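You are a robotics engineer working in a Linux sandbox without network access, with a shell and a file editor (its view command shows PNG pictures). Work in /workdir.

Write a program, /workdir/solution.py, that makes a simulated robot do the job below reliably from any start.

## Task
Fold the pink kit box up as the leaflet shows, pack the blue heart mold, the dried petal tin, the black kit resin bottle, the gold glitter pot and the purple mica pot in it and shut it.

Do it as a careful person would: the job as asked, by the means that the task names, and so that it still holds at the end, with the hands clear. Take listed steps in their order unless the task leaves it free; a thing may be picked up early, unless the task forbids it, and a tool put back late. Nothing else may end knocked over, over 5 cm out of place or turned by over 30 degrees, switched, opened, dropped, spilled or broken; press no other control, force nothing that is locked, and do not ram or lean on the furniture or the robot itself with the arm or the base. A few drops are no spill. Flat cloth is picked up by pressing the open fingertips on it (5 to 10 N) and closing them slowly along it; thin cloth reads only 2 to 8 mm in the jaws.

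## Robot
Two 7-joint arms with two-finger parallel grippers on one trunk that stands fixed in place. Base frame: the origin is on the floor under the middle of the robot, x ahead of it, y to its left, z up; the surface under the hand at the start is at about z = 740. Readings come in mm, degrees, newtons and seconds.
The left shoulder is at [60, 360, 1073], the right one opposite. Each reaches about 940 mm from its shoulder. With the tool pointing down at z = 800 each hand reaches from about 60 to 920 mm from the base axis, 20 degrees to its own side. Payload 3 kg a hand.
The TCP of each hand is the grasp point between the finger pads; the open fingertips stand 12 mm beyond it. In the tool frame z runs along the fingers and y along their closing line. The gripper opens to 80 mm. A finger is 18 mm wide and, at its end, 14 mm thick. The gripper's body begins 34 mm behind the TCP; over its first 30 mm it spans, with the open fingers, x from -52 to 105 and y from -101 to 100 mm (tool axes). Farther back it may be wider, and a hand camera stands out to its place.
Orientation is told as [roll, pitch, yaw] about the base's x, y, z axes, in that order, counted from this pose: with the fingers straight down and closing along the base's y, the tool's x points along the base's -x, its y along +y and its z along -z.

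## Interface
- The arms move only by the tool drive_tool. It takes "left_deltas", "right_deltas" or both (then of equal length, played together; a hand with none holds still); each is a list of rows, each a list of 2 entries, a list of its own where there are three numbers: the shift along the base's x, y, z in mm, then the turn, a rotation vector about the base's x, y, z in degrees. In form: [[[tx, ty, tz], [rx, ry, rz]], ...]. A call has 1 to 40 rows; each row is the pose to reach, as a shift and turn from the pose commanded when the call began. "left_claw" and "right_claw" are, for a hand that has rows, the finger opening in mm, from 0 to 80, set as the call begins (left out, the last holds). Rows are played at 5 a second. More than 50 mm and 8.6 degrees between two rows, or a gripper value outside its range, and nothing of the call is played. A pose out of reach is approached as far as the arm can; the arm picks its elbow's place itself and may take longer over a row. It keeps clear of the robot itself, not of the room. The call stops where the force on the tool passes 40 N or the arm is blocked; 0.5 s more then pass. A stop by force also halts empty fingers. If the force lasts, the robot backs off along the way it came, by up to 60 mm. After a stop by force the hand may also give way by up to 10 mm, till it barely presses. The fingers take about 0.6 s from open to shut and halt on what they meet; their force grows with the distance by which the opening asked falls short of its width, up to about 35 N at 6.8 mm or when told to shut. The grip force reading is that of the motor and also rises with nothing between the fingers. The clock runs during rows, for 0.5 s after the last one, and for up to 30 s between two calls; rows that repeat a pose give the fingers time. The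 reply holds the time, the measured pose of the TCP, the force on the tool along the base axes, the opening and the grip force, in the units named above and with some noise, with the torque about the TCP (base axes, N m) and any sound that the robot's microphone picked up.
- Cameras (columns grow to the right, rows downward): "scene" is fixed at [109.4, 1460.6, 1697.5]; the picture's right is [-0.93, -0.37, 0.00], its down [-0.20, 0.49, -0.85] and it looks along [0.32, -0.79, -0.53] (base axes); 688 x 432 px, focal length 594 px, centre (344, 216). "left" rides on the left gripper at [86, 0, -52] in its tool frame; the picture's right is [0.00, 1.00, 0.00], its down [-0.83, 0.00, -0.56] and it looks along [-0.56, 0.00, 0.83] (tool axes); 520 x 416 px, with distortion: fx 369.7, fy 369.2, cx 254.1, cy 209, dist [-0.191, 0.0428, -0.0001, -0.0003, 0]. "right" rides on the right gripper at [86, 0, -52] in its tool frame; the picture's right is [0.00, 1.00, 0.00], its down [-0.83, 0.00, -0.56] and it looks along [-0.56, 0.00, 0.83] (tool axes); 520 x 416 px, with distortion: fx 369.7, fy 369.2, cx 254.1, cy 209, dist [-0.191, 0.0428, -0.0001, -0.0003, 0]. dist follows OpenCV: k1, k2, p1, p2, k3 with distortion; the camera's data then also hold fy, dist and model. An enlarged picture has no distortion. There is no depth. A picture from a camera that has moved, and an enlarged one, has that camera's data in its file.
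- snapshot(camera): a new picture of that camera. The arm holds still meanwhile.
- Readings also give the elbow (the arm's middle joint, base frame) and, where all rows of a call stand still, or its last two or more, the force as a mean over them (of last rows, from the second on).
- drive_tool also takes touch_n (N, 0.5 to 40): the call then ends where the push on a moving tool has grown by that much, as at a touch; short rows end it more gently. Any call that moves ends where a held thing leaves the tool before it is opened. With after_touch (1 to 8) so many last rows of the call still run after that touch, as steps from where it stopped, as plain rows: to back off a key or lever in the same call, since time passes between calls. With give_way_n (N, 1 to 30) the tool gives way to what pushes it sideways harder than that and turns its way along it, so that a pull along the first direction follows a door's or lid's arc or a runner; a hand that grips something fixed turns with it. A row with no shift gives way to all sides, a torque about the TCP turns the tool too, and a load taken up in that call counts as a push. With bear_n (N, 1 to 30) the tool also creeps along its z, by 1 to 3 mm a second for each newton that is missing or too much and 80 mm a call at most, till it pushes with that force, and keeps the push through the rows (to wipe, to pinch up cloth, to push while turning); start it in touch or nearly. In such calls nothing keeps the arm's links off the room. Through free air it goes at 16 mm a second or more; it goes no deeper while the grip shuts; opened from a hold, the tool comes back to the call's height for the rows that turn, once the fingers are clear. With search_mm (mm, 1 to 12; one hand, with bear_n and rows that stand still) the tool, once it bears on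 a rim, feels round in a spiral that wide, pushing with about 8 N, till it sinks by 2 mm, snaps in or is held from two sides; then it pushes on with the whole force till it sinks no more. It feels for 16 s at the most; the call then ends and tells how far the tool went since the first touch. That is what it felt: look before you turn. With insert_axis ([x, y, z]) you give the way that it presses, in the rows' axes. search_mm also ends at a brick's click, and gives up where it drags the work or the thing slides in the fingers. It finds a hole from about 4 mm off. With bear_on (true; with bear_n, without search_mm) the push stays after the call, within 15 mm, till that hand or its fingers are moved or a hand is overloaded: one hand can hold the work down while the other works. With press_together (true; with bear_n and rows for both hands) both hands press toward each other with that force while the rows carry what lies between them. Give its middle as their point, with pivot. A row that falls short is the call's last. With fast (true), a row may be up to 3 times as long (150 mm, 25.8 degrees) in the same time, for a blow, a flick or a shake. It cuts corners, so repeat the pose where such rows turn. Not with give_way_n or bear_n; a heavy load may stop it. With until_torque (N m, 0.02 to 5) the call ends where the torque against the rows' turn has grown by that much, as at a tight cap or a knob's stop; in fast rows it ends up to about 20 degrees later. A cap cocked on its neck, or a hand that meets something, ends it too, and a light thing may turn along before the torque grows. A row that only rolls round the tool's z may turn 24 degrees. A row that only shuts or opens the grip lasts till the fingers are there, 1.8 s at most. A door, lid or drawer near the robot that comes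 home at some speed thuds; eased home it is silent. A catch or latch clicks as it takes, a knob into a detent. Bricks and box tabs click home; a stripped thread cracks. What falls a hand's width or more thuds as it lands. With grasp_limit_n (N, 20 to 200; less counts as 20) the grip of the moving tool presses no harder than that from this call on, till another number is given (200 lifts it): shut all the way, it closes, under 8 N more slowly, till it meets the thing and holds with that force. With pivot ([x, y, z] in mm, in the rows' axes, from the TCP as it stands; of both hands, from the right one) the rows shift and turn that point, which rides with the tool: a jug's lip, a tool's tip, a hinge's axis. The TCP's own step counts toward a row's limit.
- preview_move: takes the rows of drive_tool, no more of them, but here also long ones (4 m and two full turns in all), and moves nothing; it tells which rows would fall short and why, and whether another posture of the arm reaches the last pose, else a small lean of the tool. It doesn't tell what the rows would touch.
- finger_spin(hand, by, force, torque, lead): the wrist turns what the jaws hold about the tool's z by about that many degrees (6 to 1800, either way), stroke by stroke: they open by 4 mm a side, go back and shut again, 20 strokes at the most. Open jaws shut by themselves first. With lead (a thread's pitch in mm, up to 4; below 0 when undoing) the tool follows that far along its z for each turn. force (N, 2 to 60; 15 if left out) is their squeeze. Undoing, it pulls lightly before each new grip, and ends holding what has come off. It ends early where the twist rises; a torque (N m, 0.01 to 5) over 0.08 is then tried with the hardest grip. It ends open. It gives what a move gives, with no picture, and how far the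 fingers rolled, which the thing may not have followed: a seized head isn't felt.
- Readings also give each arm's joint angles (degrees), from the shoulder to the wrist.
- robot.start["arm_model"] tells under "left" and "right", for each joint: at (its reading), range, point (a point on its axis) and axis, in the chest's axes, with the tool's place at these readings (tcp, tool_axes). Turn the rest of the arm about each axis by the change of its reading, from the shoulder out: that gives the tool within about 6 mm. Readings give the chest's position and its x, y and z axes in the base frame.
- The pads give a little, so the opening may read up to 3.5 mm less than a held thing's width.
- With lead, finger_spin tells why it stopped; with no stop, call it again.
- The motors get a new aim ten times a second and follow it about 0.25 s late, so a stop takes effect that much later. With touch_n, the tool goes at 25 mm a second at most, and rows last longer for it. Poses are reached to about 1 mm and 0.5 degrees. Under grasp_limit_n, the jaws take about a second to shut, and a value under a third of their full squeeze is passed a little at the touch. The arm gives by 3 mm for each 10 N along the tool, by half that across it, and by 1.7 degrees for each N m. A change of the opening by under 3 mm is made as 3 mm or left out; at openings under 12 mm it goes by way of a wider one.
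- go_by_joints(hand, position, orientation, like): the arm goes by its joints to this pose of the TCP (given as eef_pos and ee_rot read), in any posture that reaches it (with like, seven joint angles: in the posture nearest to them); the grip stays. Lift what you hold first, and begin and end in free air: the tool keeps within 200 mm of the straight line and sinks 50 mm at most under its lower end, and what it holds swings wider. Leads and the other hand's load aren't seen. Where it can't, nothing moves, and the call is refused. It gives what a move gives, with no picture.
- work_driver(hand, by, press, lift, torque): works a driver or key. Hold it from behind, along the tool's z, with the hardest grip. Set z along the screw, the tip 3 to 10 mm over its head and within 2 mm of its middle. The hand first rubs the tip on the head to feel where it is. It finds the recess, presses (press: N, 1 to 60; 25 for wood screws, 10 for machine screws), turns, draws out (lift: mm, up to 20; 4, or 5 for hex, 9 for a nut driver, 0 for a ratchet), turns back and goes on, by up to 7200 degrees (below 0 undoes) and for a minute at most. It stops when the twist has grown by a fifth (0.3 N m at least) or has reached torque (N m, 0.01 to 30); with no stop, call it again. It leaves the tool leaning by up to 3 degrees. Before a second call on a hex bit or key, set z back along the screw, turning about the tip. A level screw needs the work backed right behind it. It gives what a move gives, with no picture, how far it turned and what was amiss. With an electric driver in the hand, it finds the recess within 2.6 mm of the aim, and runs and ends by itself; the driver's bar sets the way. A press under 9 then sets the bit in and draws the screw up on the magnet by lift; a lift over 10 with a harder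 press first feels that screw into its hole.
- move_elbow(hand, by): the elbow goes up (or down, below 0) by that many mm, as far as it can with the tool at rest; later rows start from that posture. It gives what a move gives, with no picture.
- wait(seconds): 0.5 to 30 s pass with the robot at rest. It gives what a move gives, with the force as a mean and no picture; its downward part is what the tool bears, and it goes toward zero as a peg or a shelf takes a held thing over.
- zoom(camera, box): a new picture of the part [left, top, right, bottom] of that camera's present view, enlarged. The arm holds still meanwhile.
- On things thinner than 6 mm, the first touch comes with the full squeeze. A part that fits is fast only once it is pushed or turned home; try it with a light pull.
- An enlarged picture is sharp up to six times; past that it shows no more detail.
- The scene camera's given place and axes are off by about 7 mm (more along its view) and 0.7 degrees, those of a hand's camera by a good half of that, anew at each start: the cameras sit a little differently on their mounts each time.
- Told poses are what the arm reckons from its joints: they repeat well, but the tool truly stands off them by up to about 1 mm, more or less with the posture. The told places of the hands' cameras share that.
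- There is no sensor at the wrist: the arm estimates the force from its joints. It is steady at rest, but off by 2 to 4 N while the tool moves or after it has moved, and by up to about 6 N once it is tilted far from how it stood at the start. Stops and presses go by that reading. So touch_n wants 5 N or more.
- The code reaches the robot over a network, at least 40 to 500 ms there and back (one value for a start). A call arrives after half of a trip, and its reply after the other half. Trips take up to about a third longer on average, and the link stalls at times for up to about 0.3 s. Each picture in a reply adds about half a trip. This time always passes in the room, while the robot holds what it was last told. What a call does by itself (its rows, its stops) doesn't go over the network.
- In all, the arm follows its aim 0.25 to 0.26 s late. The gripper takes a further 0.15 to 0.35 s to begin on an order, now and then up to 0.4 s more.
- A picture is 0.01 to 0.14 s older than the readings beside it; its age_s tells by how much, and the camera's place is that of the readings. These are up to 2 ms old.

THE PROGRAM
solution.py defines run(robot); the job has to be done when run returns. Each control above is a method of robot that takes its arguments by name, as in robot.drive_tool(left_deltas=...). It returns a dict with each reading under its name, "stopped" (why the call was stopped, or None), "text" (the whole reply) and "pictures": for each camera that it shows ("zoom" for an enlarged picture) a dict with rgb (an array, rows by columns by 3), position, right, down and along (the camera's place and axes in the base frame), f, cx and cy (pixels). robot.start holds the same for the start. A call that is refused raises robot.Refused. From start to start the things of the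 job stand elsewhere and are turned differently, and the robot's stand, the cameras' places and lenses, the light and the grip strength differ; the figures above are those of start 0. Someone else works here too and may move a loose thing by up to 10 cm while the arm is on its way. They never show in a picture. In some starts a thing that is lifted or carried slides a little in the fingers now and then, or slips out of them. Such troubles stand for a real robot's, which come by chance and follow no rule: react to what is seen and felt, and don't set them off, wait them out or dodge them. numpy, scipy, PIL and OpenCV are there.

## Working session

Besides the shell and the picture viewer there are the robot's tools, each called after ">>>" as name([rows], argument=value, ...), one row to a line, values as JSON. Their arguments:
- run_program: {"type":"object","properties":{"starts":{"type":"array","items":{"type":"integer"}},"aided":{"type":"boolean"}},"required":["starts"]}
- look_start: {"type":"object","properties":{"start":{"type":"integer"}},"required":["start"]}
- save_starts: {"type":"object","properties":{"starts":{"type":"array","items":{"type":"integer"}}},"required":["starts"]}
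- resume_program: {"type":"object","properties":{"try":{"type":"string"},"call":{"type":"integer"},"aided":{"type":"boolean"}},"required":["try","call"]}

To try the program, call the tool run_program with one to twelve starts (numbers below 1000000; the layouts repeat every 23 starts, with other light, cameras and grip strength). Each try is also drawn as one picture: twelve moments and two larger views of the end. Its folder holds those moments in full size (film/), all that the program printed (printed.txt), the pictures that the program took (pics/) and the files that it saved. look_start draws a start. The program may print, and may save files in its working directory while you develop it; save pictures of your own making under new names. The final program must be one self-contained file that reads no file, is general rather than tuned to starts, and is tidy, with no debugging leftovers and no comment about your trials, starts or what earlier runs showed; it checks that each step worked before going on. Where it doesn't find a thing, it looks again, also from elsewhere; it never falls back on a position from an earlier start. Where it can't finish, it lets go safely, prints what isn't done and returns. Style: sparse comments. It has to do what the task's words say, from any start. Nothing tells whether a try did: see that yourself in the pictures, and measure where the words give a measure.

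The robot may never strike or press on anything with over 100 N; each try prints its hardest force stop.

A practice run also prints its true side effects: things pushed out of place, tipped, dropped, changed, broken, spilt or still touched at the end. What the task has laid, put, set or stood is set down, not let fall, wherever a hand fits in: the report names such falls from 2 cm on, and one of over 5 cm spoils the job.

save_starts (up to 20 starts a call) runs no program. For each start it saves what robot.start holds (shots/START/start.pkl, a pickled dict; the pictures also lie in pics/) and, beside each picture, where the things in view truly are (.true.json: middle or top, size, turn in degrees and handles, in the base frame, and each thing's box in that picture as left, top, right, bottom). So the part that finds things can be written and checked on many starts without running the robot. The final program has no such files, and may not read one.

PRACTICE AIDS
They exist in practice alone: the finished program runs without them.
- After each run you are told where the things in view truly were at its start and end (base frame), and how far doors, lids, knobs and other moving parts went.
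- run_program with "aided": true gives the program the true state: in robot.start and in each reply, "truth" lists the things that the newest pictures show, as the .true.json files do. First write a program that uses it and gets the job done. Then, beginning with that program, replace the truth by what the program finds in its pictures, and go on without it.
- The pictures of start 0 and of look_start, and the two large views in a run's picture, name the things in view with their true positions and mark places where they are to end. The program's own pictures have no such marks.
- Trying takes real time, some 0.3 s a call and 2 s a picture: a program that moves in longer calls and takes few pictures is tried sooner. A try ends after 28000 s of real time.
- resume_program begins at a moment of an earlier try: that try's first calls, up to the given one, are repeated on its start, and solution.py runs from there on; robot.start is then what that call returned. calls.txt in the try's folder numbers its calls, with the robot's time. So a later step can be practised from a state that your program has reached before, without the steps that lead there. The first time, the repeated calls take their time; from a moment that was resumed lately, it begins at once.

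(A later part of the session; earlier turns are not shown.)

```bash
cd /workdir; for s in 32 35; do echo == $s; ls runs/064_start$s; cat runs/064_start$s/out.txt | cut -c1-220 | tail -80; done
```

```text
== 32
calls.txt
film
film.png
log.pkl
out.txt
pics
printed.txt
solution.py
states.pkl
trace.pkl
#9 t11 blank [[0.2, -2.5, 6.7, 0.0, 0.0, 0.1], [0.9, 1.1, -8.6, 0.4, 0.0, 0.2]] box 671,195,30.6 err 0.2,1.6,-0.3 q0.84 j3 2 12 cpu1
#23 t53 wall LS=88 LF=-36 LB=-35 box 676,198,32.6 err 0.6,1.5,-0.3 q0.92 j3 1 12 cpu4
#32 t76 box box 595,215,-8.0 err 0.3,1.5,-0.0 q0.88 j3 1 10 cpu6
#46 t120 box RS=88 RF=-37 RB=-36 box 592,216,-5.6 err 0.2,1.3,-0.6 q0.94 j3 5 10 cpu5
#56 t145 box RB=92 box 587,218,-3.6 err 0.7,1.8,-0.3 q0.94 j3 10 10 cpu2
#66 t169 box LB=92 box 589,218,-4.3 err 0.2,1.8,-0.4 q0.94 j3 1 11 cpu2
#76 t194 box RF=82 box 586,221,-4.8 err 0.6,1.8,0.2 q0.93 j3 -1 12 cpu2
#86 t219 box LF=82 box 587,222,-4.5 err 0.4,1.6,-0.5 q0.93 j3 -2 14 cpu2
#98 t251 box WT=67 IW=7 box 588,223,-4.3 err 0.4,1.1,-0.3 q0.93 j3 1 16 cpu3
   #117 !! grip:172<latch:893 heard: click, click
#122 t304 box LF=87 RF=86 FW=88 WT=61(true 82) IW=127(true 97) box 592,228,-4.3 err 1.2,1.6,-0.3 q0.90 j3 1 7 cpu8
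#130 t327 box RF=90 WT=83 IW=96 box 599,84,-9.2 err 0.6,2.0,-0.2 q0.94 j3 2 8 cpu3
#144 t367 box RW=97 box 604,86,-7.8 err 0.7,1.8,0.2 q0.96 j3 7 9 cpu2
#158 t405 box LW=96 box 604,88,-8.8 err 1.0,2.0,0.2 q0.94 j3 8 9 cpu2
#170 t439 box FL=55 box 607,89,-8.7 err 0.5,1.9,0.3 q0.91 j3 9 10 cpu2
#180 t467 wall BW=28 FL=50 box 607,90,-8.7 err 1.3,1.9,-0.7 q0.90 j3 -3 1 cpu6
#183 search heart:[796, -146, 748]e4.3/0 petal:[684, -204, 748]e1.6/1 resin:[756, -74, 748]e1.6/2 glitter:[677, -114, 748]e1.5 mica:[605, -158, 748]e1.8 cpu1
#185   look heart:[800, -146, 748]e1.5/1 cpu1
#187   look heart:[800, -146, 748]e1.1/0 cpu0
#196 t508 into heart:in[-28, -33]e2.2/2 box 606,90,-9.1 err -0.1,1.4,-1.1 q0.84 j3 -10 -0 cpu1
#198   look petal:[685, -205, 748]e1.0/0 cpu1
#200   look petal:[684, -206, 748]e0.7/0 cpu0
#209 t536 into heart:in[-29, -32]e3.2/-1 petal:in[36, -30]e2.9/0 box 606,90,-9.1 err -0.2,1.3,-1.1 q0.84 j3 -10 -0 cpu1
#211   look resin:[756, -73, 748]e1.8/1 cpu1
#213   look resin:[755, -74, 748]e2.1/0 cpu0
#222 t562 into heart:in[-29, -33]e2.8/4 petal:in[36, -30]e2.5/0 resin:in[-40, 31]e1.7/-1 box 606,90,-9.2 err -0.7,1.8,-0.7 q0.81 j3 -10 -3 cpu1
#224   look glitter:[678, -114, 748]e1.1 cpu1
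#226   look glitter:[676, -114, 748]e1.1 cpu0
#235 t590 into heart:in[-28, -32]e3.2/0 petal:in[36, -31]e2.0/0 resin:in[-40, 31]e1.8/-1 glitter:in[37, 28]e1.6 box 605,90,-9.2 err -0.7,1.4,-1.2 q0.81 j3 -10 0 cpu1
#237   look mica:[604, -158, 748]e1.1 cpu1
#239   look mica:[604, -157, 748]e2.1 cpu0
#250 t623 into heart:in[-28, -32]e3.3/2 petal:in[36, -31]e1.8/1 resin:in[-41, 31]e1.7/0 glitter:in[37, 27]e1.1 box 606,90,-9.2 err -0.6,1.4,-1.2 q0.82 j3 -10 3 cpu1
#252 search heart:in[-28, -32]e3.3/2 petal:in[36, -31]e1.8/1 resin:in[-41, 31]e1.7/0 glitter:in[37, 27]e1.1 mica:[606, -156, 748]e2.1 cpu1
#254   look mica:[604, -156, 748]e1.6 cpu1
#256   look mica:[604, -156, 748]e1.6 cpu0
#267 t661 into heart:in[-29, -32]e3.6/-1 petal:in[36, -31]e2.3/0 resin:in[-41, 31]e2.0/-1 glitter:in[36, 27]e1.6 box 606,90,-9.1 err -0.4,1.6,-1.1 q0.82 j3 -10 5 cpu1
   #270 !! withdraw:194<search:718 right hand out of reach, approached as far as the arm can: row 5 (row 5: the arm is stretched; short by 10.0 mm and 0.0 degrees)
#271 search heart:in[-29, -32]e3.6/-1 petal:in[36, -31]e2.3/0 resin:in[-41, 31]e2.0/-1 glitter:in[36, 27]e1.6 mica:[606, -154, 748]e3.4 cpu2
#273   look mica:[605, -156, 748]e1.5 cpu1
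#275   look mica:[604, -156, 748]e1.6 cpu0
#286 t703 into heart:in[-28, -33]e2.4/2 petal:in[36, -31]e1.6/1 resin:in[-42, 31]e0.9/-1 glitter:in[37, 27]e0.9 box 606,89,-9.1 err -0.5,1.1,-1.1 q0.83 j3 -10 9 cpu1
   #287 !! withdraw:194<search:718 right hand out of reach, approached as far as the arm can: row 5 (row 5: the arm is stretched; short by 11.0 mm and 1.0 degrees)
#288 search heart:in[-28, -33]e2.4/2 petal:in[36, -31]e1.6/1 resin:in[-42, 31]e0.9/-1 glitter:in[37, 27]e0.9 mica:[604, -152, 748]e4.5 cpu1
#290   look mica:[604, -154, 748]e1.6 cpu1
#292   look mica:[604, -154, 748]e1.6 cpu0
#303 t741 into heart:in[-29, -32]e3.2/-1 petal:in[36, -31]e1.5/0 resin:in[-43, 32]e1.7/-2 glitter:in[37, 27]e0.8 box 606,90,-9.0 err -0.1,1.3,-1.0 q0.83 j3 -10 11 cpu1
#305 search heart:in[-29, -32]e3.2/-1 petal:in[36, -31]e1.5/0 resin:in[-43, 32]e1.7/-2 glitter:in[37, 27]e0.8 mica:[603, -153, 748]e2.0 cpu1
#307   look mica:[604, -152, 748]e2.5 cpu1
#309   look mica:[602, -154, 748]e1.6 cpu0
#318 t771 into heart:in[-28, -32]e3.2/0 petal:in[36, -31]e1.8/-1 resin:in[-44, 29]e1.7/-2 glitter:in[37, 27]e1.1 mica:in[-1, 48]e1.2 box 606,90,-9.2 err -0.6,1.3,-1.2 q0.80 j3 -10 9 cpu1
#320   look resin:in[-45, 29]e2.1/0 cpu1
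#322   look resin:in[-45, 29]e2.1/1 cpu0
#333 t806 into heart:in[-29, -32]e3.4/2 petal:in[36, -31]e1.8/0 resin:in[-45, 29]e1.8/-2 glitter:in[37, 28]e1.5 mica:in[0, 49]e1.1 box 606,90,-9.2 err -0.5,1.5,-1.2 q0.80 j3 -10 8 cpu1
#335   look resin:in[-46, 30]e2.4/-1 cpu1
#337   look resin:in[-46, 30]e2.4/1 cpu0
#348 t842 into heart:in[-29, -33]e3.0/3 petal:in[36, -31]e1.8/1 resin:in[-45, 29]e1.1/-2 glitter:in[37, 27]e1.1 mica:in[1, 50]e1.9 box 606,90,-9.0 err -0.8,2.1,-0.0 q0.83 j3 -10 6 cpu1
#351 t846 pot box 607,90,-8.7 err 0.7,2.4,0.3 q0.90 j3 -2 10 cpu1
#368 gap 12.0 {'BW': 86.6, 'LID': 81.2, 'FL': 92.5}
   #369 !! reach:181<shut:1045 stopped in row 15 (left hand): the force on the tool passed its limit at 40 N (the readings are from after the stop); the commanded pose is now the measured one
Stopped while shutting the lid: stopped in row 15 (left hand): the force on the tool passed its limit at 40 N (the readings are from after the stop); the commanded pose is now the measured one
#373 gap 13.5 {'BW': 86.5, 'LID': 80.1, 'FL': 92.5}
   #374 !! reach:181<shut:1045 stopped in row 15 (left hand): the force on the tool passed its limit at 40 N (the readings are from after the stop); the commanded pose is now the measured one
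Stopped while shutting the lid: stopped in row 15 (left hand): the force on the tool passed its limit at 40 N (the readings are from after the stop); the commanded pose is now the measured one
#378 gap 90 {'BW': 50.6, 'LID': 47.2, 'FL': 57.8}
#381 t911 lid BW=49 LID=51 FL=50(true 58) box 607,92,-8.7 err 0.7,2.8,0.3 q0.87 j3 -11 53 cpu5
#399 gap -1.5 {'BW': 87.7, 'FL': 86.5}
Not done: packing the black kit resin bottle
== 35
calls.txt
film
film.png
log.pkl
out.txt
pics
printed.txt
solution.py
states.pkl
trace.pkl
#9 t10 blank [[0.5, 2.3, 0.2, -0.2, 0.1, -0.1], [-1.2, 3.9, 1.3, -0.0, -0.5, 0.4]] box 617,199,-15.2 err -0.4,0.6,-0.2 q0.85 j3 2 14 cpu1
#23 t46 wall LS=87 LF=-36 LB=-36 box 621,198,-17.2 err -0.5,1.0,-0.3 q0.91 j3 1 13 cpu5
#32 t64 box box 594,215,-8.0 err -0.2,0.8,-0.2 q0.91 j3 6 14 cpu1
#46 t101 box RS=87 RF=-36 RB=-36 box 591,217,-5.5 err -0.3,0.8,-0.5 q0.94 j3 9 14 cpu5
#56 t126 box RB=88 box 590,217,-5.4 err -0.6,0.9,-0.3 q0.93 j3 14 14 cpu2
#66 t147 box LB=89 box 591,216,-5.4 err -0.2,1.1,-0.3 q0.93 j3 5 14 cpu2
#76 t171 box RF=81 box 590,217,-5.8 err -0.2,0.9,0.2 q0.92 j3 2 14 cpu2
#86 t196 box LF=82 box 591,218,-5.5 err -0.2,1.0,-0.5 q0.92 j3 3 16 cpu2
#98 t228 box WT=76(true 66) IW=0(true 8) box 592,219,-5.4 err -0.5,0.5,-0.4 q0.89 j3 5 18 cpu3
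   #118 !! grip:172<latch:893 heard: click, click
#123 t281 box RF=84(true 90) FW=88 WT=64(true 81) IW=125(true 98) box 596,224,-5.7 err -0.4,0.6,-0.7 q0.90 j3 5 9 cpu8
#131 t304 box LF=90 RF=90 WT=83 IW=96 box 599,84,-9.5 err -0.8,1.8,-0.5 q0.94 j3 5 9 cpu3
#145 t342 box RW=95 box 603,84,-8.0 err -0.6,1.2,-0.0 q0.94 j3 10 10 cpu2
#159 t378 box LW=95 box 604,85,-9.1 err -0.9,1.0,-0.1 q0.91 j3 10 10 cpu2
#171 t410 box FL=52 box 608,84,-8.6 err -0.6,0.2,-0.6 q0.90 j3 11 10 cpu2
#181 t438 wall BW=25 FL=47 box 608,85,-8.8 err -0.5,0.7,-0.8 q0.91 j3 1 1 cpu5
#184 search heart:[746, -190, 748]e2.1/1 petal:[618, -188, 748]e1.6/0 resin:[742, -106, 748]e2.5/0 glitter:[569, -110, 748]e85.1 mica:[654, -104, 748]e85.2 cpu1
#186   look heart:[747, -190, 748]e1.1/1 cpu1
#188   look heart:[746, -191, 748]e1.5/1 cpu0
#197 t475 into heart:in[-29, -32]e2.7/-1 box 606,85,-8.9 err -2.0,0.8,-0.9 q0.78 j3 -6 2 cpu1
#199   look petal:[617, -189, 748]e1.4/0 cpu1
#201   look petal:[617, -190, 748]e1.1/0 cpu0
#210 t502 into heart:in[-29, -32]e2.9/-1 petal:in[35, -29]e2.3/0 box 607,86,-8.9 err -1.6,1.1,-0.9 q0.82 j3 -6 3 cpu1
#212   look resin:[742, -106, 748]e2.5/1 cpu1
#214   look resin:[741, -106, 748]e3.0/0 cpu0
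#223 t526 into heart:in[-29, -32]e2.8/-1 petal:in[35, -29]e2.3/0 resin:in[-41, 30]e1.7/0 box 606,85,-8.9 err -1.9,0.5,-0.9 q0.81 j3 -6 3 cpu1
#225   look glitter:[654, -104, 748]e1.1 cpu1
#227   look glitter:[652, -104, 748]e2.5 cpu0
#236 t552 into heart:in[-29, -32]e2.7/-1 petal:in[35, -29]e2.1/0 resin:in[-41, 29]e1.5/0 glitter:in[36, 28]e2.0 box 606,85,-8.9 err -1.9,0.8,-0.6 q0.79 j3 -6 6 cpu1
#238   look mica:[568, -109, 748]e1.1 cpu1
#240   look mica:[568, -110, 748]e1.6 cpu0
#251 t583 into heart:in[-29, -32]e2.8/-1 petal:in[35, -29]e2.2/0 resin:in[-41, 30]e1.5/0 glitter:in[36, 29]e1.6 box 607,86,-8.8 err -1.7,0.6,-0.8 q0.80 j3 -6 7 cpu1
#253 search heart:in[-29, -32]e2.8/-1 petal:in[35, -29]e2.2/0 resin:in[-41, 30]e1.5/0 glitter:in[36, 29]e1.6 mica:[568, -110, 748]e0.5 cpu1
#255   look mica:[568, -108, 748]e2.1 cpu1
#257   look mica:[567, -108, 748]e1.8 cpu0
#268 t618 into heart:in[-29, -32]e2.8/-1 petal:in[35, -29]e2.3/0 resin:in[-42, 30]e1.8/0 glitter:in[36, 28]e1.8 box 606,86,-8.9 err -2.0,0.5,-0.9 q0.81 j3 -6 9 cpu1
   #271 !! withdraw:194<search:718 right hand out of reach, approached as far as the arm can: row 5 (row 5: the arm is stretched; short by 11.0 mm and 0.0 degrees)
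#274 search heart:in[-29, -32]e2.8/-1 petal:in[35, -29]e2.3/0 resin:in[-42, 30]e1.8/0 glitter:in[36, 28]e1.8 mica:[567, -108, 748]e1.0 cpu4
#276   look mica:[568, -107, 748]e1.1 cpu1
#278   look mica:[566, -107, 748]e1.8 cpu0
#289 t659 into heart:in[-29, -32]e2.8/-1 petal:in[35, -29]e2.2/0 resin:in[-43, 30]e1.0/-1 glitter:in[36, 28]e2.0 box 607,86,-8.9 err -1.7,0.6,-0.9 q0.80 j3 -6 11 cpu1
   #290 !! withdraw:194<search:718 right hand out of reach, approached as far as the arm can: row 5 (row 5: the arm is stretched; short by 11.0 mm and 0.0 degrees)
#293 search heart:in[-29, -32]e2.8/-1 petal:in[35, -29]e2.2/0 resin:in[-43, 30]e1.0/-1 glitter:in[36, 28]e2.0 mica:[566, -106, 748]e1.1 cpu2
#295   look mica:[566, -105, 748]e1.1 cpu1
#297   look mica:[565, -105, 748]e2.2 cpu0
#306 t689 into heart:in[-29, -32]e2.6/-1 petal:in[35, -29]e2.1/0 resin:in[-44, 26]e1.0/-1 glitter:in[36, 29]e1.5 mica:in[-1, 48]e0.4 box 607,85,-8.9 err -1.6,0.5,-0.9 q0.80 j3 -6 11 cpu1
#308   look resin:in[-45, 27]e2.4/-1 cpu1
#310   look resin:in[-47, 27]e3.7/-1 cpu0
#321 t722 into heart:in[-29, -32]e2.8/-1 petal:in[35, -29]e1.8/0 resin:in[-45, 27]e1.4/-1 glitter:in[36, 28]e1.4 mica:in[-2, 48]e1.9 box 607,86,-8.9 err -1.7,1.0,-0.6 q0.79 j3 -6 9 cpu1
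#323   look resin:in[-46, 27]e2.5/-1 cpu1
#325   look resin:in[-47, 27]e3.4/-2 cpu0
#336 t755 into heart:in[-29, -32]e2.7/-1 petal:in[35, -29]e2.0/0 resin:in[-46, 24]e1.0/-2 glitter:in[36, 29]e1.4 mica:in[-1, 48]e1.3 box 607,86,-8.9 err -1.7,0.9,-0.6 q0.80 j3 -6 7 cpu1
#339 t758 pot LID=-5 box 608,86,-8.7 err -0.3,0.8,-0.7 q0.92 j3 2 10 cpu1
#356 gap 12.0 {'BW': 86.6, 'LID': 80.8, 'FL': 92.5}
#363 gap 12.5 {'BW': 86.6, 'LID': 80.7, 'FL': 92.5}
   #365 !! shut:1064<shut_up:1157 stopped in row 4 (left hand): the force on the tool passed its limit at 40 N (the readings are from after the stop); the commanded pose is now the measured one
Stopped while shutting the lid: stopped in row 4 (left hand): the force on the tool passed its limit at 40 N (the readings are from after the stop); the commanded pose is now the measured one
#369 gap 90 {'BW': 50.3, 'LID': 47.2, 'FL': 58.7}
#373 t826 lid WT=83(true 89) IW=96(true 90) BW=49 LID=50 FL=54 box 610,85,-8.6 err -0.0,0.6,-0.6 q0.90 j3 -14 6 cpu5
#390 gap 12.5 {'BW': 86.6, 'LID': 80.8, 'FL': 92.5}
   #392 !! shut:1064<shut_up:1157 stopped in row 3 (left hand): the force on the tool passed its limit at 40 N (the readings are from after the stop); the commanded pose is now the measured one
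Stopped while shutting the lid: stopped in row 3 (left hand): the force on the tool passed its limit at 40 N (the readings are from after the stop); the commanded pose is now the measured one
#396 gap 13.5 {'BW': 86.5, 'LID': 80.1, 'FL': 92.5}
   #398 !! shut:1064<shut_up:1157 stopped in row 4 (left hand): the force on the tool passed its limit at 40 N (the readings are from after the stop); the commanded pose is now the measured one
Stopped while shutting the lid: stopped in row 4 (left hand): the force on the tool passed its limit at 40 N (the readings are from after the stop); the commanded pose is now the measured one
#402 gap 14.5 {'BW': 86.3, 'LID': 79.0, 'FL': 92.3}
Not done: packing the black kit resin bottle
Not done: shutting the lid, and all that follows it
```

```bash
cd /workdir; cat src/d_job.py
```

```text
FOLDING_PLACE = Frame((595, 215, TABLE), -8)
PACKING_PLACE = Frame((598, 82, TABLE), -9)


class Job:
    def __init__(self, robot):
        self.arms = Arms(robot)
        self.eyes = Eyes(robot, self.arms)
        self.angle = self.eyes.angle
        self.attempt, self.gap, self.blocked, self.faults = 0, 90, [], []

    @property
    def box(self):
        return self.eyes.box

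    def crease(self, hand, edge, length, start, top):
        """Lifts a panel by its cut edge and folds it over to `top`, while the other hand pins the card.
        edge(r, z) is the pose with the fingers' leading lower edge r outside the hinge, z above the table."""
        arms = self.arms
        floor, pressed = 3, length - 7.5 - 1.5 * self.attempt
        if start < 35:
            floor += arms.land(hand, edge(length + 7, 3))
        arms.pin(OTHER[hand], 25)

        def follow(points, **options):
            arms.go({hand: [edge(r, z + floor) for r, z in points]}, **options)

        def arc(radius, angles):
            return [((radius - a / 15) * cos(a), (radius - a / 15) * sin(a)) for a in angles]

        def behind(angles):
            return [((length - 6) * cos(a) + 1.5 * sin(a) - 3, 1.5 + (length - 6) * sin(a) - 1.5 * cos(a))
                    for a in angles]

        # The edge creeps off the fingertips as it rises, so a second pass takes it from below.
        path = []
        if start < 10:
            follow(arc(pressed, (0, 0, 0, 0, 3, 10, 20, 30, 40)), step=4, hold=0)
            path = [(length + 8, 22), (length + 8, 6)]
        if start < 35:
            path += [(length + 4, 2), (pressed - 2, 2)] + arc(pressed - 2, (3, 8, 18, 33))
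        path += arc(length - 9.5, (55,)) + arc(length - 6, (78,))
        follow(path + behind(a for a in (90, 105, 120, 135, 145, 155, 165, 175) if a <= top), step=4)
        if top > 160:
            arms.bear(hand, 14)
        follow(behind(a for a in (160, 140, 120, 100) if a < top) + [(10, length + 15)], step=12, hold=0)

    def raise_side(self, side, hand):
        box, k, start = self.box, SIGN[hand], self.angle(('side', side))

        def edge(r, z):
            return box.pose(side * (91.5 + FINGER + r), 58 * k, z, -90 * k, 0, 15 * k)

        self.arms.reach({hand: edge(60, 14 if start < 35 else 40),
                         OTHER[hand]: box.pose(-12 * side, -60 * k, 12, 0, 0, -15 * k)}, dict.fromkeys(HANDS, 0))
        self.crease(hand, edge, 52, start, 175)

    def slide_by_side(self, hand, goal):
        arms, box, k = self.arms, self.box, SIGN[hand]

        def wall(frame, x):
            return frame.pose(x, 58 * k, 30, -90 * k, 0, 15 * k)

        arms.go({OTHER[hand]: moved(arms.aim[OTHER[hand]], Y * -90 * k)}, hold=0)
        arms.reach({hand: wall(box, -91.5 - 40 * cos(self.angle(('side', -1))))}, {hand: 50})
        arms.go({hand: wall(box, -91.5)}, {hand: 0}, step=2, hold=3)
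        arms.go({hand: wall(goal, -91.5)}, step=8, swing=2)
        arms.grip(hand, 40)

    def fold_ear(self, side, hand):
        arms, box, k, gap = self.arms, self.box, SIGN[hand], 56

        def pad(x, y, z):
            return box.pose(side * (x + gap / 2), k * y, z, -90 * k, 0, 15 * k)

        arms.reach({hand: pad(150, 120, 13), OTHER[hand]: box.pose(0, -102 * k, 12, 0, 0, -15 * k)},
                   {hand: gap, OTHER[hand]: 0})
        arms.pin(OTHER[hand], 16)
        # Pushed low and far from its hinge, the ear does not tip the side wall over.
        sweep = [pad(91.5 - 47 * sin(a), 92 + 47 * cos(a), 12) for a in (-40, -20, 0, 20, 40, 60, 80)]
        arms.go({hand: sweep + [pad(46, 84, 16), pad(50, 68, 20), pad(53, 56, 21)]}, step=9)
        # The outer finger backs the side wall while the inner one presses the ear against it.
        # A back ear must stay past square, or it rides on the back wall and blocks it.
        squeezed = 9 if hand == 'left' else 19
        arms.go({hand: pad(93.5 - (squeezed + gap) / 2, 56, 21)}, {hand: squeezed}, step=8, hold=3)
        arms.go({hand: [pad(50, 56, 21), pad(50, 80, 22), pad(50, 90, 40), pad(50, 95, 70)]}, {hand: gap},
                step=12, hold=0)

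    def reach_front(self, pose, width):
        self.arms.reach({'left': self.box.pose(-21, 55, 14, -31, 3, 14), 'right': pose}, {'left': 0, 'right': width})

    def crease_inner_wall(self):
        arms, box, deeper = self.arms, self.box, 1.5 * self.attempt

        def edge(r, z, lean=0):
            return box.pose(20, -139.5 - r, z, 0, 0, -lean, FINGER)

        def behind(a, lean, r=46):
            return edge(r * cos(a) + 1.5 * sin(a) - 3, 1.5 + r * sin(a) - 1.5 * cos(a), lean)

        self.reach_front(edge(66.5, 13), 0)
        floor = arms.land('right', edge(64.5, 0))
        arms.pin('left')
        rise = [(50.5, 0)] * 4 + [(50.5, 2), (50, 10), (48.5, 20), (44.5, 30), (37.5, 38), (25.5, 42), (10.5, 45)]
        arms.go({'right': [edge(r - deeper, z + floor) for r, z in rise]}, step=3, hold=0)
        arms.go({'right': [behind(90, 5), behind(110, 10), behind(130, 14), behind(145, 15)]}, step=4, hold=2)
        arms.go({'right': [behind(120, 12, 50), behind(100, 10, 55), edge(10.5, 70, 10)]}, step=12, hold=0)

    def roll_front(self):
        arms, box, start = self.arms, self.box, self.angle('front')

        def pinch(a):
            lean = 10 - a / 5
            return box.pose(20, -86.5 - 53 * cos(a) - 33 * sin(lean), 1.5 + 53 * sin(a) + 33 * cos(lean), 0, 0, -lean)

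        def pad(out, z, lean, width):
            return box.pose(20, -86.5 - out, z, 0, 0, -lean, -width / 2)

        def push(a):
            return pad(44 * cos(a), 1.5 + 44 * sin(a), 38, 80)

        if start > 80:
            arms.reach({'right': box.pose(20, -77, 15)}, {'right': 44})
            return self.latch()
        arms.clicks = 0
        if start < 18:
            self.reach_front(pinch(0), 60)
            arms.pin('left')
            arms.grip('right', 0)
            arms.go({'right': [pinch(a) for a in (15, 30, 40, 50)]}, step=5)
        else:
            self.reach_front(pad(80, 60, 10, 80), 80)
            arms.pin('left')
        arms.go({'right': [pad(80, 60, 10, 80), pad(75, 25, 38, 80), pad(62, 13, 38, 80)]}, {'right': 80}, step=12)
        # The outer finger raises the front wall, no further than upright, where it would lever the ears;
        # the inner one rolls the inner wall down.
        arms.go({'right': [pad(44, 13, 38, 80)] + [push(a) for a in (25, 40, 55, 70, 80, 85)]},
                step=4, swing=3, hold=2)
        for stage in (3.5, 45, 38, 42), (3.5, 33, 35, 42), (3, 26, 28, 36), (2.5, 22, 20, 30), (2, 20, 15, 24):
            arms.go({'right': pad(*stage)}, {'right': stage[3]}, step=8, swing=3, hold=2)
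        arms.lift('left')
        arms.go({'left': moved(arms.aim['left'], vec(0, 90, 20))}, hold=0)
        arms.go({'right': pad(2, 14, 0, 24)}, step=3, swing=3, hold=0)
        self.latch()

    def latch(self):
        """Squeezes the double wall. Rocking walks the tabs over the floor; letting go while pushing down
        sets them in their slots, with a click each."""
        arms, box = self.arms, self.box
        for push in 0, 20, 28, 28, 28, 28:
            arms.go({'right': box.pose(20, -79, 15)}, {'right': 0}, step=3, hold=2)
            for _ in range(3):
                if arms.width('right') < 10.5:
                    break
                arms.go({'right': [box.pose(20, -80, 15, 0, 0, lean) for lean in (8, -8, -8, 3)]}, swing=3)
            arms.go({'right': box.pose(20, -82, 10, 0, 0, 3)}, step=1.5, hold=2)
            if push:
                arms.bear('right', push)
                arms.grip('right', 15, bear_n=push, insert_axis=[0, 0, -1])
            else:
                arms.grip('right', 15)
            if arms.clicks >= 2:
                break
        arms.grip('right', 70)

    def slide_by_front(self, goal):
        arms = self.arms
        arms.reach({'right': self.box.pose(20, -83, 20)}, {'right': 40})
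        arms.grip('right', 0)
        arms.go({'right': goal.pose(20, -83, 20)}, step=10, swing=2)
        arms.grip('right', 40)

    def crease_on_lid(self, edge, length, start, top):
        self.arms.reach({'left': edge(length + 8, 14 if start < 35 else 36),
                         'right': self.box.pose(0, 178, 14, 90, 0, -20)}, dict.fromkeys(HANDS, 0))
        self.crease('left', edge, length, start, top)

    def crease_wing(self, side):
        box = self.box
        self.crease_on_lid(lambda r, z: box.pose(side * (87 + FINGER + r), 258, z, -90, 0, 17),
                           44, self.angle(('wing', side)), 175)

    def crease_flap(self):
        """The flap keeps much of its spring: that is what holds the lid shut."""
        box = self.box
        self.crease_on_lid(lambda r, z: box.pose(0, 309.5 + r, z, -90), 44.5, self.angle('flap'), 105)

    def raise_back(self):
        arms, box = self.arms, self.box

        def flap(a, rise=0, out=0):
            lean = 25 - 0.72 * a
            return box.pose(0, 86.5 + 212 * cos(a) + 24 * sin(lean) + out, 1.5 + 212 * sin(a) + 24 * cos(lean) + rise,
                            0, 0, lean)

        arms.reach({'left': flap(0, 0, 5), 'right': box.pose(-25, -83, 33, 0, -27)}, {'left': 70, 'right': 40})
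        arms.go({'left': flap(0)}, dict.fromkeys(HANDS, 0), step=3, hold=3)
        # The empty box tips up at its rear; the arc rises with it, so that the lid stays taut and unbent.
        arc = [flap(a, min(26, a / 1.8)) for a in (10, 20, 30, 45, 60, 75, 85, 95, 95)]
        arms.go({'left': arc + [flap(80, 12), flap(65, 5), flap(52, 2)]}, step=12, swing=4)
        arms.go(claws={'left': 60, 'right': 40}, hold=3)
        arms.go({h: moved(arms.aim[h], Z * 60) for h in HANDS}, hold=0)

    def room(self, good, frame, opening):
        """How far the fingers, so wide open at that frame, stay from the other goods and the box's walls."""
        tips = np.array([frame.point(x, side * (opening / 2 + y)) for x in (-9, 0, 9) for side in (-1, 1)
                         for y in (0, FINGER)])
        x, y = abs(self.box.local(tips)[:, :2]).T
        walls = abs(np.maximum(x - 91.5, y - 85)) - 12
        between_ears = (x < 20) & (self.box.local(tips)[:, 1] > 0)
        return min(walls[~between_ears].min(initial=99), self.spacing(good, tips))

    def spacing(self, good, points):
        others = [(other, frame) for other, frame in self.eyes.goods.items() if other is not good] + self.blocked
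        return min((other.distance(frame, points).min() for other, frame in others), default=99)

    def stowed(self, good, frame):
        """Whether the good would lie in the box, clear of where the lid's wings and flap come down."""
        x, y, _ = self.box.local(good.rim(frame)).T
        return abs(x).max() < 80 and y.min() > -70 and y.max() < 79

    def packed(self, good):
        return good in self.eyes.goods and self.stowed(good, self.eyes.goods[good])

    def grasp(self, good):
        """The frame and the opening with which the fingers have room to take the good."""
        place = self.eyes.goods[good]
        options = [(Frame(place.origin, wrap(place.yaw + angle - 40) + 40), good.width + spare)
                   for angle in good.grasp_turns() for spare in (24, 14, 8)]
        return max((option for option in options if -65 < option[0].yaw < 145),
                   key=lambda option: min(self.room(good, *option), 5) + option[1] / 10 - abs(option[0].yaw) / 60)

    def slot(self, good):
        """The good's own place in the box or, if something lies in the way there, the nearest free one."""
        x, y, yaw = good.slot
        shifts = sorted(((dx, dy) for dx in range(-120, 121, 4) for dy in range(-120, 121, 4)
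                         if abs(x + dx) < 62 and abs(y + dy) < 62), key=np.linalg.norm)
        for dx, dy in shifts:
            for heading in yaw, 90 - yaw:
                frame = Frame(self.box.point(x + dx, y + dy, FLOOR), self.box.yaw + heading)
                if (self.stowed(good, frame) and self.spacing(good, good.rim(frame)) > 2.5
                        and self.room(good, frame, good.width + 7) > 1):
                    return frame
        return Frame(self.box.point(x, y, FLOOR), self.box.yaw + yaw)

    def pick(self, good):
        """Returns the frame at which the good was gripped, or None."""
        arms, eyes = self.arms, self.eyes
        for height, reach, among in (115, 120, GOODS), (max(42, TABLE + 66 - eyes.goods[good].origin[2]), 24, [good]):
            frame, opening = self.grasp(good)
            over = frame.pose(0, 0, height)
            arms.go({'right': [at_least(arms.aim['right'], over[0][2]), over]}, {'right': opening}, step=40, hold=2)
            if not eyes.look_at(good, reach, among):
                return None
        frame, opening = self.grasp(good)
        arms.go({'right': frame.pose(0, 0, 30)}, {'right': opening}, step=12, hold=0)
        if not arms.go({'right': frame.pose(0, 0, 8)}, step=5, touch_n=9):
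            if abs(arms.grip('right', 0, grasp_limit_n=28) - good.width) < 5:
                return frame
            arms.grip('right', opening)
        return None

    def set_down(self, frame, good):
        """Carries the good to that frame and lets it go if it stands at the right height there.
        Returns whether the hand is empty."""
        arms, high = self.arms, TABLE + 92
        above = [at_least(arms.aim['right'], high), at_least(frame.pose(0, 0, 8), high)]
        if not arms.go({'right': above}, carrying=True):
            arms.go({'right': frame.pose(0, 0, 5.5)}, step=4, touch_n=8, carrying=True)
        if arms.width('right') < good.width - 8:
            return True
        if arms.pose('right')[0][2] > frame.pose(0, 0, 19)[0][2]:
            return False
        arms.grip('right', arms.width('right') + 8)
        return True

    def pack(self, good):
        if good not in self.eyes.goods and not self.eyes.search(good, self.attempt % 5):
            return
        taken = self.pick(good)
        self.eyes.goods.pop(good, None)
        if taken:
            slot, empty = self.slot(good), False
            with suppress(Jam):
                empty = self.set_down(slot, good)
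            if not empty:
                self.blocked += [(good, slot)] * self.attempt
                if not self.set_down(taken, good):
                    self.let_go()

    def shut(self):
        arms, box = self.arms, self.box

        def on_lid(back, lid, along, lean):
            """The front finger on the lid's outer face, that far from its hinge."""
            total = back + lid
            off = 1.5 + FINGER * max(0, sin(total + lean))
            y = 86.5 + 53.2 * cos(back) + along * cos(total) + off * sin(total)
            z = 1.5 + 53.2 * sin(back) + along * sin(total) - off * cos(total)
            return box.pose(0, y, z, 0, 0, lean, -40)

        def astride(gap):
            """The rear finger on the back wall, the front one on the lid."""
            leans = np.arange(0, 80, 0.1)
            clear = np.minimum(*[(2 - span * cos(leans)) * sin(gap) + (span * sin(leans) - 12.7) * cos(gap)
                                 for span in (80, 80 + FINGER)])
            return box.pose(0, 88.5, 42, 0, 0, leans[np.argmax(clear > 1.5)], 40)

        def before(y, z, lean=40):
            return box.pose(0, y, z, 90, 0, -lean)

        if self.gap < 25:
            arms.reach({'left': astride(self.gap + 8)}, {'left': 80})
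        else:
            back, lid = self.angle('back'), self.angle('lid')
            under = moved(on_lid(back, lid, 140, 50), box.axes @ vec(0, 60, 0))
            arms.go({'left': [at_least(moved(arms.aim['left'], Y * 60), TABLE + 230), at_least(under, TABLE + 230)]},
                    step=45, swing=8, hold=0)
            arms.reach({'left': under, 'right': before(-99, 35, 30)}, {'left': 80, 'right': 0})
            # The back wall has to stand before the lid comes down, or the wings land on the ears. So the
            # finger draws the lid outward as it raises it, and then pushes it over from near its hinge.
            arms.go({'left': [on_lid(back, lid, 140, 50), on_lid(45, 20, 140, 50), on_lid(60, 22, 138, 50),
                              on_lid(80, 26, 135, 48)]}, step=10, swing=4, hold=0)
            arms.go({'left': [on_lid(78, 28, 95, 44), on_lid(78, 28, 55, 42)]}, step=10, swing=4, hold=0)
            arms.go({'left': on_lid(86, 38, 58, 42)}, step=6, swing=3, hold=0)
            arms.go({'left': [on_lid(88, 47, 62, 46), astride(37)]}, step=5, swing=3)
            arms.go({'right': [before(-130, 60), before(-135, 105)]})
            arms.go({'left': [astride(28), astride(19)]}, step=6, swing=3)
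            arms.go({'right': [before(-105, 98), before(-95, 87), before(-85, 78), before(-76, 72)]}, step=5, hold=2)
            arms.go({'left': astride(11)}, step=4, swing=2)
            arms.go({'right': [before(-100, 80), before(-150, 130)]}, step=15)
        arms.go({'left': [astride(5), astride(-1)]}, step=3, swing=2, hold=2)
        arms.go({'left': moved(astride(10), box.axes @ vec(0, 10, 10))}, step=20, hold=0)

    def check_lid(self):
        self.gap = self.eyes.lid_gap()
        if self.gap >= 25:
            self.eyes.track(60, {'back': 35, 'lid': 35, 'flap': 54}, distance=380)

    def let_go(self):
        """Loosens what the hands grip or straddle, so that they can be lifted without it."""
        arms = self.arms
        claws = {hand: min(80, arms.width(hand) + 22) for hand in HANDS
                 if 11 < arms.width(hand) < 70 or arms.width(hand) > 1 and arms.last[hand + '_gripper_force'] > 5}
        if claws:
            arms.go(claws=claws, hold=3)

    def until(self, what, done, step, look, attempts=4, stops=3, prepare=None):
        """Repeats a step, with a look after it, until it is done. Tries that are stopped count apart."""
        attempt = stop = 0
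        while not done():
            if attempt == attempts or stop == stops:
                raise GiveUp(what)
            if prepare:
                prepare()
            self.attempt = attempt
            try:
                step()
                attempt += 1
            except Jam as jam:
                print(f'Stopped while {what}: {jam}')
                stop += 1
                self.let_go()
            look()

    def slide(self, step, goal, y=0, slack=15):
        def there():
            return np.linalg.norm(self.box.origin - goal.origin) < slack and abs(self.box.yaw - goal.yaw) < slack / 3.5

        self.until('moving the box', there, partial(step, goal), partial(self.eyes.track, y, place=goal))

    def fold(self, what, step, folds, done, prepare=None, y=0, distance=320):
        """Does a step that should leave the hinges at `folds`. `done` is a test, or the least fold of the first."""
        look = partial(self.eyes.track, y, folds, distance=distance)
        test = done if callable(done) else lambda: self.angle(next(iter(folds))) > done
        self.until(what, test, step, look, stops=9, prepare=prepare)

    def fold_side(self, side, hand, prepare=None):
        folds = {('side', side): 88, ('ear', side, -1): -38, ('ear', side, 1): -38}
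        self.fold('raising a side wall', partial(self.raise_side, side, hand), folds, 76, prepare)

    def fold_tray(self):
        self.eyes.find_blank()
        first = 'left' if self.box.yaw < 5 else 'right'
        self.fold_side(-1, first)
        self.slide(partial(self.slide_by_side, first), FOLDING_PLACE)
        recentre = partial(self.slide, partial(self.slide_by_side, 'left'), FOLDING_PLACE, slack=28)
        self.fold_side(1, 'left', recentre)
        for hand, rest in ('left', 92), ('right', 82):
            for side in 1, -1:
                self.fold('folding an ear in', partial(self.fold_ear, side, hand), {('ear', side, SIGN[hand]): rest},
                          rest - 9, recentre)
        self.fold('creasing the inner wall', self.crease_inner_wall, {'top': 66, 'inner': 7},
                  lambda: self.angle('top') + self.angle('inner') > 50, recentre, -30)
        rolled = {'front': 89.5, 'top': 83, 'inner': 96, ('ear', -1, -1): 90, ('ear', 1, -1): 90}
        try:
            self.fold('latching the inner wall', self.roll_front, rolled,
                      lambda: self.angle('front') > 80 and self.arms.clicks >= 2, recentre)
        except GiveUp as failure:
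            if self.angle('front') < 80:
                raise
            self.faults.append(f'{failure}: it stands, but its tabs were not heard to click')
        self.eyes.fix({**rolled, ('side', -1): 89, ('side', 1): 89})

    def fold_lid(self):
        fold = partial(self.fold, prepare=partial(self.slide, self.slide_by_front, PACKING_PLACE, 130), y=130)
        for side in 1, -1:
            fold('folding a wing', partial(self.crease_wing, side), {('wing', side): 95}, 85)
        fold('folding the flap', self.crease_flap, {'flap': 57}, 38)
        self.fold('raising the back wall', self.raise_back, {'back': 30, 'lid': 4, 'flap': 47},
                  lambda: self.angle('back') + self.angle('lid') > 12, y=60, distance=360)

    def pack_all(self):
        self.arms.withdraw({'left': self.box.pose(-60, 330, 230, 0, 0, 10)})
        for last_round in False, True:
            for good in GOODS:
                try:
                    self.until(f'packing the {good.name}', partial(self.packed, good), partial(self.pack, good),
                               self.eyes.look_into_box, 2 if last_round else 5)
                except GiveUp as failure:
                    self.faults += [str(failure)] * last_round

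    def shut_up(self):
        self.eyes.track(60, distance=360)
        self.until('shutting the lid', lambda: self.gap < 3, self.shut, self.check_lid)


def run(robot):
    job = Job(robot)
    try:
        job.fold_tray()
        job.fold_lid()
        job.pack_all()
        job.shut_up()
    except (GiveUp, Jam) as failure:
        job.faults.append(f'{failure}, and all that follows it')
        with suppress(Jam):
            job.let_go()
            job.arms.lift(*HANDS, height=TABLE + 200)
    for fault in job.faults:
        print('Not done:', fault)
```

```bash
cd /workdir; cat src/a_arms.py src/c_goods.py
```

```text
"""Folds the pink kit box, packs the five kit goods in it and shuts it.

Lengths are in mm and angles in degrees. The box frame has its origin under the middle of the
box's floor, y toward the lid and z up.
"""
import re
from collections import namedtuple
from contextlib import suppress
from functools import partial

import cv2
import numpy as np
from scipy.spatial.transform import Rotation

HANDS = ('left', 'right')
OTHER = {'left': 'right', 'right': 'left'}
SIGN = {'left': 1, 'right': -1}
X, Y, Z = np.eye(3)
TOOL_DOWN = np.diag([-1.0, 1.0, -1.0])
TABLE = 740.0
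TIP = 12.0  # from the TCP to the fingertips
FINGER = 13.3  # thickness of a fingertip


class Jam(Exception):
    """A move ended at the force limit, was blocked or was refused."""


class GiveUp(Exception):
    """A step failed in all its attempts."""


def vec(*values):
    return np.array(values, float)


def unit(v):
    return v / np.linalg.norm(v, axis=-1, keepdims=True)


def cos(angle):
    return np.cos(np.radians(angle))


def sin(angle):
    return np.sin(np.radians(angle))


def wrap(angle, period=360):
    return (angle + period / 2) % period - period / 2


def turn(axis, angle):
    x, y, z = axis
    k = np.array([[0, -z, y], [z, 0, -x], [-y, x, 0]], float)
    return np.eye(3) + sin(angle) * k + (1 - cos(angle)) * k @ k


def to_rotvec(matrix):
    return Rotation.from_matrix(matrix).as_rotvec(degrees=True)


def from_rotvec(rotvec):
    return Rotation.from_rotvec(rotvec, degrees=True).as_matrix()


def moved(pose, shift):
    return pose[0] + shift, pose[1]


def at_least(pose, height):
    return moved(pose, Z * max(0, height - pose[0][2]))


class Frame:
    """A level frame: that of the box, or of a thing to be grasped."""

    def __init__(self, origin, yaw):
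        self.origin, self.yaw, self.axes = np.array(origin, float), yaw, turn(Z, yaw)

    def point(self, x, y, z=0):
        return self.origin + self.axes @ vec(x, y, z)

    def local(self, point):
        return (point - self.origin) @ self.axes

    def pose(self, x, y, z, yaw=0, lean_x=0, lean_y=0, aside=0):
        """Tool pose that puts the fingertips' middle, or the point `aside` of it along the closing
        line, at x, y, z. The hand leans toward +x and +y by the given angles."""
        axes = self.axes @ turn(Y, lean_x) @ turn(X, -lean_y) @ turn(Z, yaw) @ TOOL_DOWN
        return self.point(x, y, z) - TIP * axes[:, 2] - aside * axes[:, 1], axes


class Arms:
    """Moves the hands through absolute poses (position, axes)."""

    def __init__(self, robot):
        self.robot, self.last, self.clicks, self.aim = robot, robot.start, 0, {}
        self.sync(*HANDS)

    def pose(self, hand):
        tilt = Rotation.from_euler('xyz', self.last[hand + '_ee_rot'], degrees=True).as_matrix()
        return vec(*self.last[hand + '_eef_pos']), tilt @ TOOL_DOWN

    def force(self, hand):
        return vec(*self.last[hand + '_wrist_force'])

    def width(self, hand):
        return self.last[hand + '_width']

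    def sync(self, *hands):
        for hand in hands:
            self.aim[hand] = self.pose(hand)

    def rows(self, paths, step, swing):
        """Cuts the paths into rows; the hands pass their n-th poses together."""
        length = max(map(len, paths.values()))
        paths = {h: [self.aim[h], *p] + p[-1:] * (length - len(p)) for h, p in paths.items()}
        rows = {h: [] for h in paths}
        for i in range(length):
            legs = {h: (p[i + 1][0] - p[i][0], to_rotvec(p[i + 1][1] @ p[i][1].T)) for h, p in paths.items()}
            size = max(max(np.linalg.norm(s) / step, np.linalg.norm(r) / swing) for s, r in legs.values())
            count = max(1, int(np.ceil(size - 1e-6)))
            for hand, (shift, rotvec) in legs.items():
                position, axes = paths[hand][i]
                rows[hand] += [(position + shift * f, from_rotvec(rotvec * f) @ axes)
                               for f in np.arange(1, count + 1) / count]
        return rows

    def drive(self, rows, claws, options):
        request = dict(options, **{hand + '_claw': float(width) for hand, width in claws.items()})
        for hand, poses in rows.items():
            position, axes = self.aim[hand]
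            request[hand + '_deltas'] = [[(p - position).tolist(), to_rotvec(a @ axes.T).tolist()] for p, a in poses]
        try:
            self.last = self.robot.drive_tool(**request)
        except self.robot.Refused as refusal:
            raise Jam(str(refusal))
        self.clicks += sum(line.count('click') for line in self.last['text'].splitlines() if 'heard' in line)
        self.aim.update({hand: poses[-1] for hand, poses in rows.items()})
        return self.last['stopped']

    def go(self, paths=None, claws=None, step=30, swing=7, hold=1, carrying=False, **options):
        """Plays a pose or a list of poses for each hand. Returns why it stopped early, or None."""
        claws = claws or {}
        paths = {h: p if isinstance(p, list) else [p] for h, p in (paths or {}).items()}
        paths.update({h: [self.aim[h]] for h in claws if h not in paths})
        rows = {h: r + r[-1:] * hold for h, r in self.rows(paths, step, swing).items()}
        done, resumed = 0, 0
        while done < len(next(iter(rows.values()))):
            stop = self.drive({h: r[done:done + 40] for h, r in rows.items()}, claws, options)
            short = any(np.linalg.norm(self.pose(h)[0] - self.aim[h][0]) > 14 for h in rows)
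            if stop or short or 'bear_n' in options:
                self.sync(*rows)
            if not stop:
                done += 40
            elif 'held thing left' in stop:
                # Card that passes between open fingers also counts as leaving them.
                resumed += 1
                if carrying or resumed > 8:
                    return stop
                row = re.search(r'row (\d+)', self.last['text'])
                done += max(0, int(row.group(1)) - 2) if row else 0
            elif 'as much as was asked' in stop:
                return stop
            else:
                self.sync(*HANDS)
                raise Jam(stop)
        return None

    def grip(self, hand, width, **options):
        self.go(claws={hand: width}, hold=3, **options)
        return self.width(hand)

    def reach(self, targets, claws=None, height=TABLE + 125):
        """Brings the hands over their targets and down on them, each from its own side."""
        paths = {}
        for hand, target in targets.items():
            wide = moved(target, Y * 25 * SIGN[hand])
            paths[hand] = [at_least(self.aim[hand], height), at_least(wide, height), moved(target, Z * 25), target]
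        self.go(paths, claws, step=45, swing=8, hold=2)
        self.sync(*targets)

    def lift(self, *hands, height=TABLE + 125):
        """Draws the hands straight up."""
        if any(self.aim[hand][0][2] < height - 5 for hand in hands):
            self.go({hand: at_least(self.aim[hand], height) for hand in hands}, hold=0)
            self.sync(*hands)

    def withdraw(self, targets):
        """Lifts the hands off the work, opens them and brings them to poses in free air."""
        self.lift(*targets)
        paths = {h: [at_least(moved(self.aim[h], Y * 25 * SIGN[h]), TABLE + 170), pose] for h, pose in targets.items()}
        self.go(paths, dict.fromkeys(targets, 80), step=45, swing=8, hold=2)
        for hand in targets:
            self.untwist(hand)
        self.sync(*targets)

    def untwist(self, hand):
        """Over many moves the first and third joints wind up against each other; this unwinds them."""
        joints = list(self.last[hand + '_joint angles'])
        if abs(joints[2]) > 55:
            joints[0], joints[2], joints[4] = joints[0] + joints[2], 0, 0
            with suppress(self.robot.Refused):
                self.last = self.robot.go_by_joints(hand=hand, position=self.last[hand + '_eef_pos'],
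                                                    orientation=self.last[hand + '_ee_rot'], like=joints)

    def land(self, hand, pose):
        """Feels for the table at a pose that should just touch it; returns how much higher it is."""
        self.go({hand: moved(pose, Z * 4)}, step=4)
        try:
            self.go({hand: moved(pose, Z * -5)}, step=1, hold=0, touch_n=5)
        except Jam:
            pass
        return self.pose(hand)[0][2] - pose[0][2] + 0.2

    def bear(self, hand, force, **options):
        self.go({hand: self.aim[hand]}, hold=5, bear_n=force, insert_axis=[0, 0, -1], **options)

    def pin(self, hand, force=24):
        """Sets the fingertips down on the card and leaves them pressing on it."""
        self.go({hand: moved(self.aim[hand], Z * -20)}, step=3, hold=0, touch_n=6)
        self.bear(hand, force, bear_on=True)


def rectangle(length, width, middle=0):
    return middle + vec(1, -1, -1, 1) * length / 2 + 1j * vec(1, 1, -1, -1) * width / 2


class Good:
    """A thing to pack. Its x runs along its length and the fingers close along its y; `slot` is its x, y and
    yaw in the box. `marks` are outlines on its top, as complex corners, each with a weight: above 0 where the
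    inside is brighter, below 0 where it is darker, 0 where it may be either."""

    def __init__(self, name, size, slot, marks, colour=None):
        self.name, self.slot, self.colour = name, slot, colour
        self.length, self.width, self.height = size
        self.marks = []
        for corners, weight in marks:
            for a, b in zip(corners, np.roll(corners, -1)):
                count = max(1, int(abs(b - a) / 4))
                self.marks += [(a + (b - a) * (k + 0.5) / count, 1j * (b - a) / abs(b - a), weight) for k in range(count)]

    def grasp_turns(self):
        return range(0, 360, 15 if self.colour else 90 if self.length == self.width else 180)

    def rim(self, frame):
        if self.colour:
            return np.array([frame.point(cos(a) * self.width / 2, sin(a) * self.width / 2) for a in range(0, 360, 30)])
        return np.array([frame.point(x * self.length / 2, y * self.width / 2) for x in (-1, 0, 1) for y in (-1, 0, 1)])

    def distance(self, frame, points):
        """Level distance of points from the good when it stands at that frame."""
        radius = self.width / 2 if self.colour else 3
        over = abs(frame.local(points)[..., :2]) - vec(self.length, self.width) / 2 + radius
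        return np.linalg.norm(np.maximum(over, 0), axis=-1) + np.minimum(over.max(-1), 0) - radius


HEART = np.array([6, 10.5 + 5j, 9.5 + 12j, 3 + 16j, -5 + 13j, -18, -5 - 13j, 3 - 16j, 9.5 - 12j, 10.5 - 5j])
POT = [(rectangle(13, 27), 2), (18.9 * np.exp(2j * np.pi * np.arange(20) / 20), 0)]
GOODS = [
    Good('blue heart mold', (48, 48, 18), (-29, -37, 90), [(rectangle(47, 47), 1.5), (HEART, 0)]),
    Good('dried petal tin', (62, 40, 18), (37, -32, 90), [(rectangle(25, 29), 0), (rectangle(61, 39.5), 0)]),
    Good('black kit resin bottle', (72, 30, 20), (-43, 30, 90), [(rectangle(32, 22, -8.5), 1), (rectangle(19, 14.5, 24), 1)]),
    Good('gold glitter pot', (40, 40, 22), (38, 25, 90), POT, 'gold'),
    Good('purple mica pot', (40, 40, 22), (-2, 47, 0), POT, 'purple')]


def match(picture, good, centre, reach, cell, yaws):
    """Scores the good's marks at the places round `centre`, level with it: places, best yaws, scores."""
    count, margin = int(reach / cell), int(42 / cell)
    line = np.arange(-count - margin, count + margin + 1) * cell
    places = centre + np.stack(np.meshgrid(line, line, [0]), -1)[:, :, 0]
    at = picture.project(places)
    light = np.log(picture.read(cv2.GaussianBlur(picture.rgb, (0, 0), 0.2 + cell / 3), at) + 20)
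    down, across = np.gradient(cv2.GaussianBlur(light, (0, 0), 0.8 / cell), cell, axis=(0, 1))
    slopes = ((across + 1j * down) * picture.shows(at)[..., None]).astype(np.complex64)
    bluer = 1.7 * slopes[..., 2] - 0.7 * slopes[..., 0]
    slope = bluer / np.sqrt(abs(bluer) ** 2 + 0.03 ** 2)
    either = (slopes ** 2).mean(2) / ((abs(slopes) ** 2).mean(2) + 0.02 ** 2)
    size = 2 * count + 1
    scores = np.zeros((len(yaws), size, size), np.float32)
    for score, spin in zip(scores, np.exp(1j * np.radians(yaws))):
        for point, inward, weight in good.marks:
            i, j = margin + round((point * spin).imag / cell), margin + round((point * spin).real / cell)
            way = np.conj(inward * spin)
            image, factor = (slope, way * weight) if weight else (either, way ** 2)
            score += (image[i:i + size, j:j + size] * complex(factor)).real
    total = sum(abs(weight) or 1 for _, _, weight in good.marks)
    return places[margin:-margin, margin:-margin], yaws[scores.argmax(0)], scores.max(0) / total


def side_colour(picture, good, top):
    """From -1 to 1, whether a pot's side shows the good's own colour or the other pot's."""
    toward = picture.camera()[0] - top
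    angles = np.degrees(np.arctan2(toward[1], toward[0])) + np.arange(-50, 51, 10)
    side = [top + vec(18 * cos(a), 18 * sin(a), -depth) for a in angles for depth in (12, 16, 20)]
    red, green, blue = picture.read(picture.rgb, picture.project(np.array(side))).T + 5
    share = np.mean((blue < 0.5 * green) & (red < 1.7 * green)) - np.mean((blue > 1.35 * green) & (blue > red))
    return np.clip(3 * share * (1 if good.colour == 'gold' else -1), -1, 1)


def spot_goods(picture, centre, reach, goods=GOODS):
    """The goods that the picture shows within reach of `centre`, taken to stand level with it.
    Gives for each its score and the frame of its foot."""
    sightings = []
    for good in goods:
        places, yaws, scores = match(picture, good, centre + Z * good.height, reach, 2, np.arange(0, 360, 6))
        for _ in range(5):
            best = np.unravel_index(scores.argmax(), scores.shape)
            near, turned, fine = match(picture, good, places[best], 3, 0.5, yaws[best] + np.arange(-6, 7))
            k = np.unravel_index(fine.argmax(), fine.shape)
            doubt = 0.25 - 0.2 * side_colour(picture, good, near[k]) if good.colour else 0
            sightings.append((fine[k] - doubt, good, Frame(near[k] - Z * good.height, turned[k])))
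            scores[np.linalg.norm(places - places[best], axis=-1) < 14] = 0
    found = {}
    for score, good, frame in sorted(sightings, key=lambda sighting: -sighting[0]):
        if score > 0.62 and good not in found and all(g.distance(f, frame.origin) > 8 for g, (_, f) in found.items()):
            found[good] = score, frame
    return found
```

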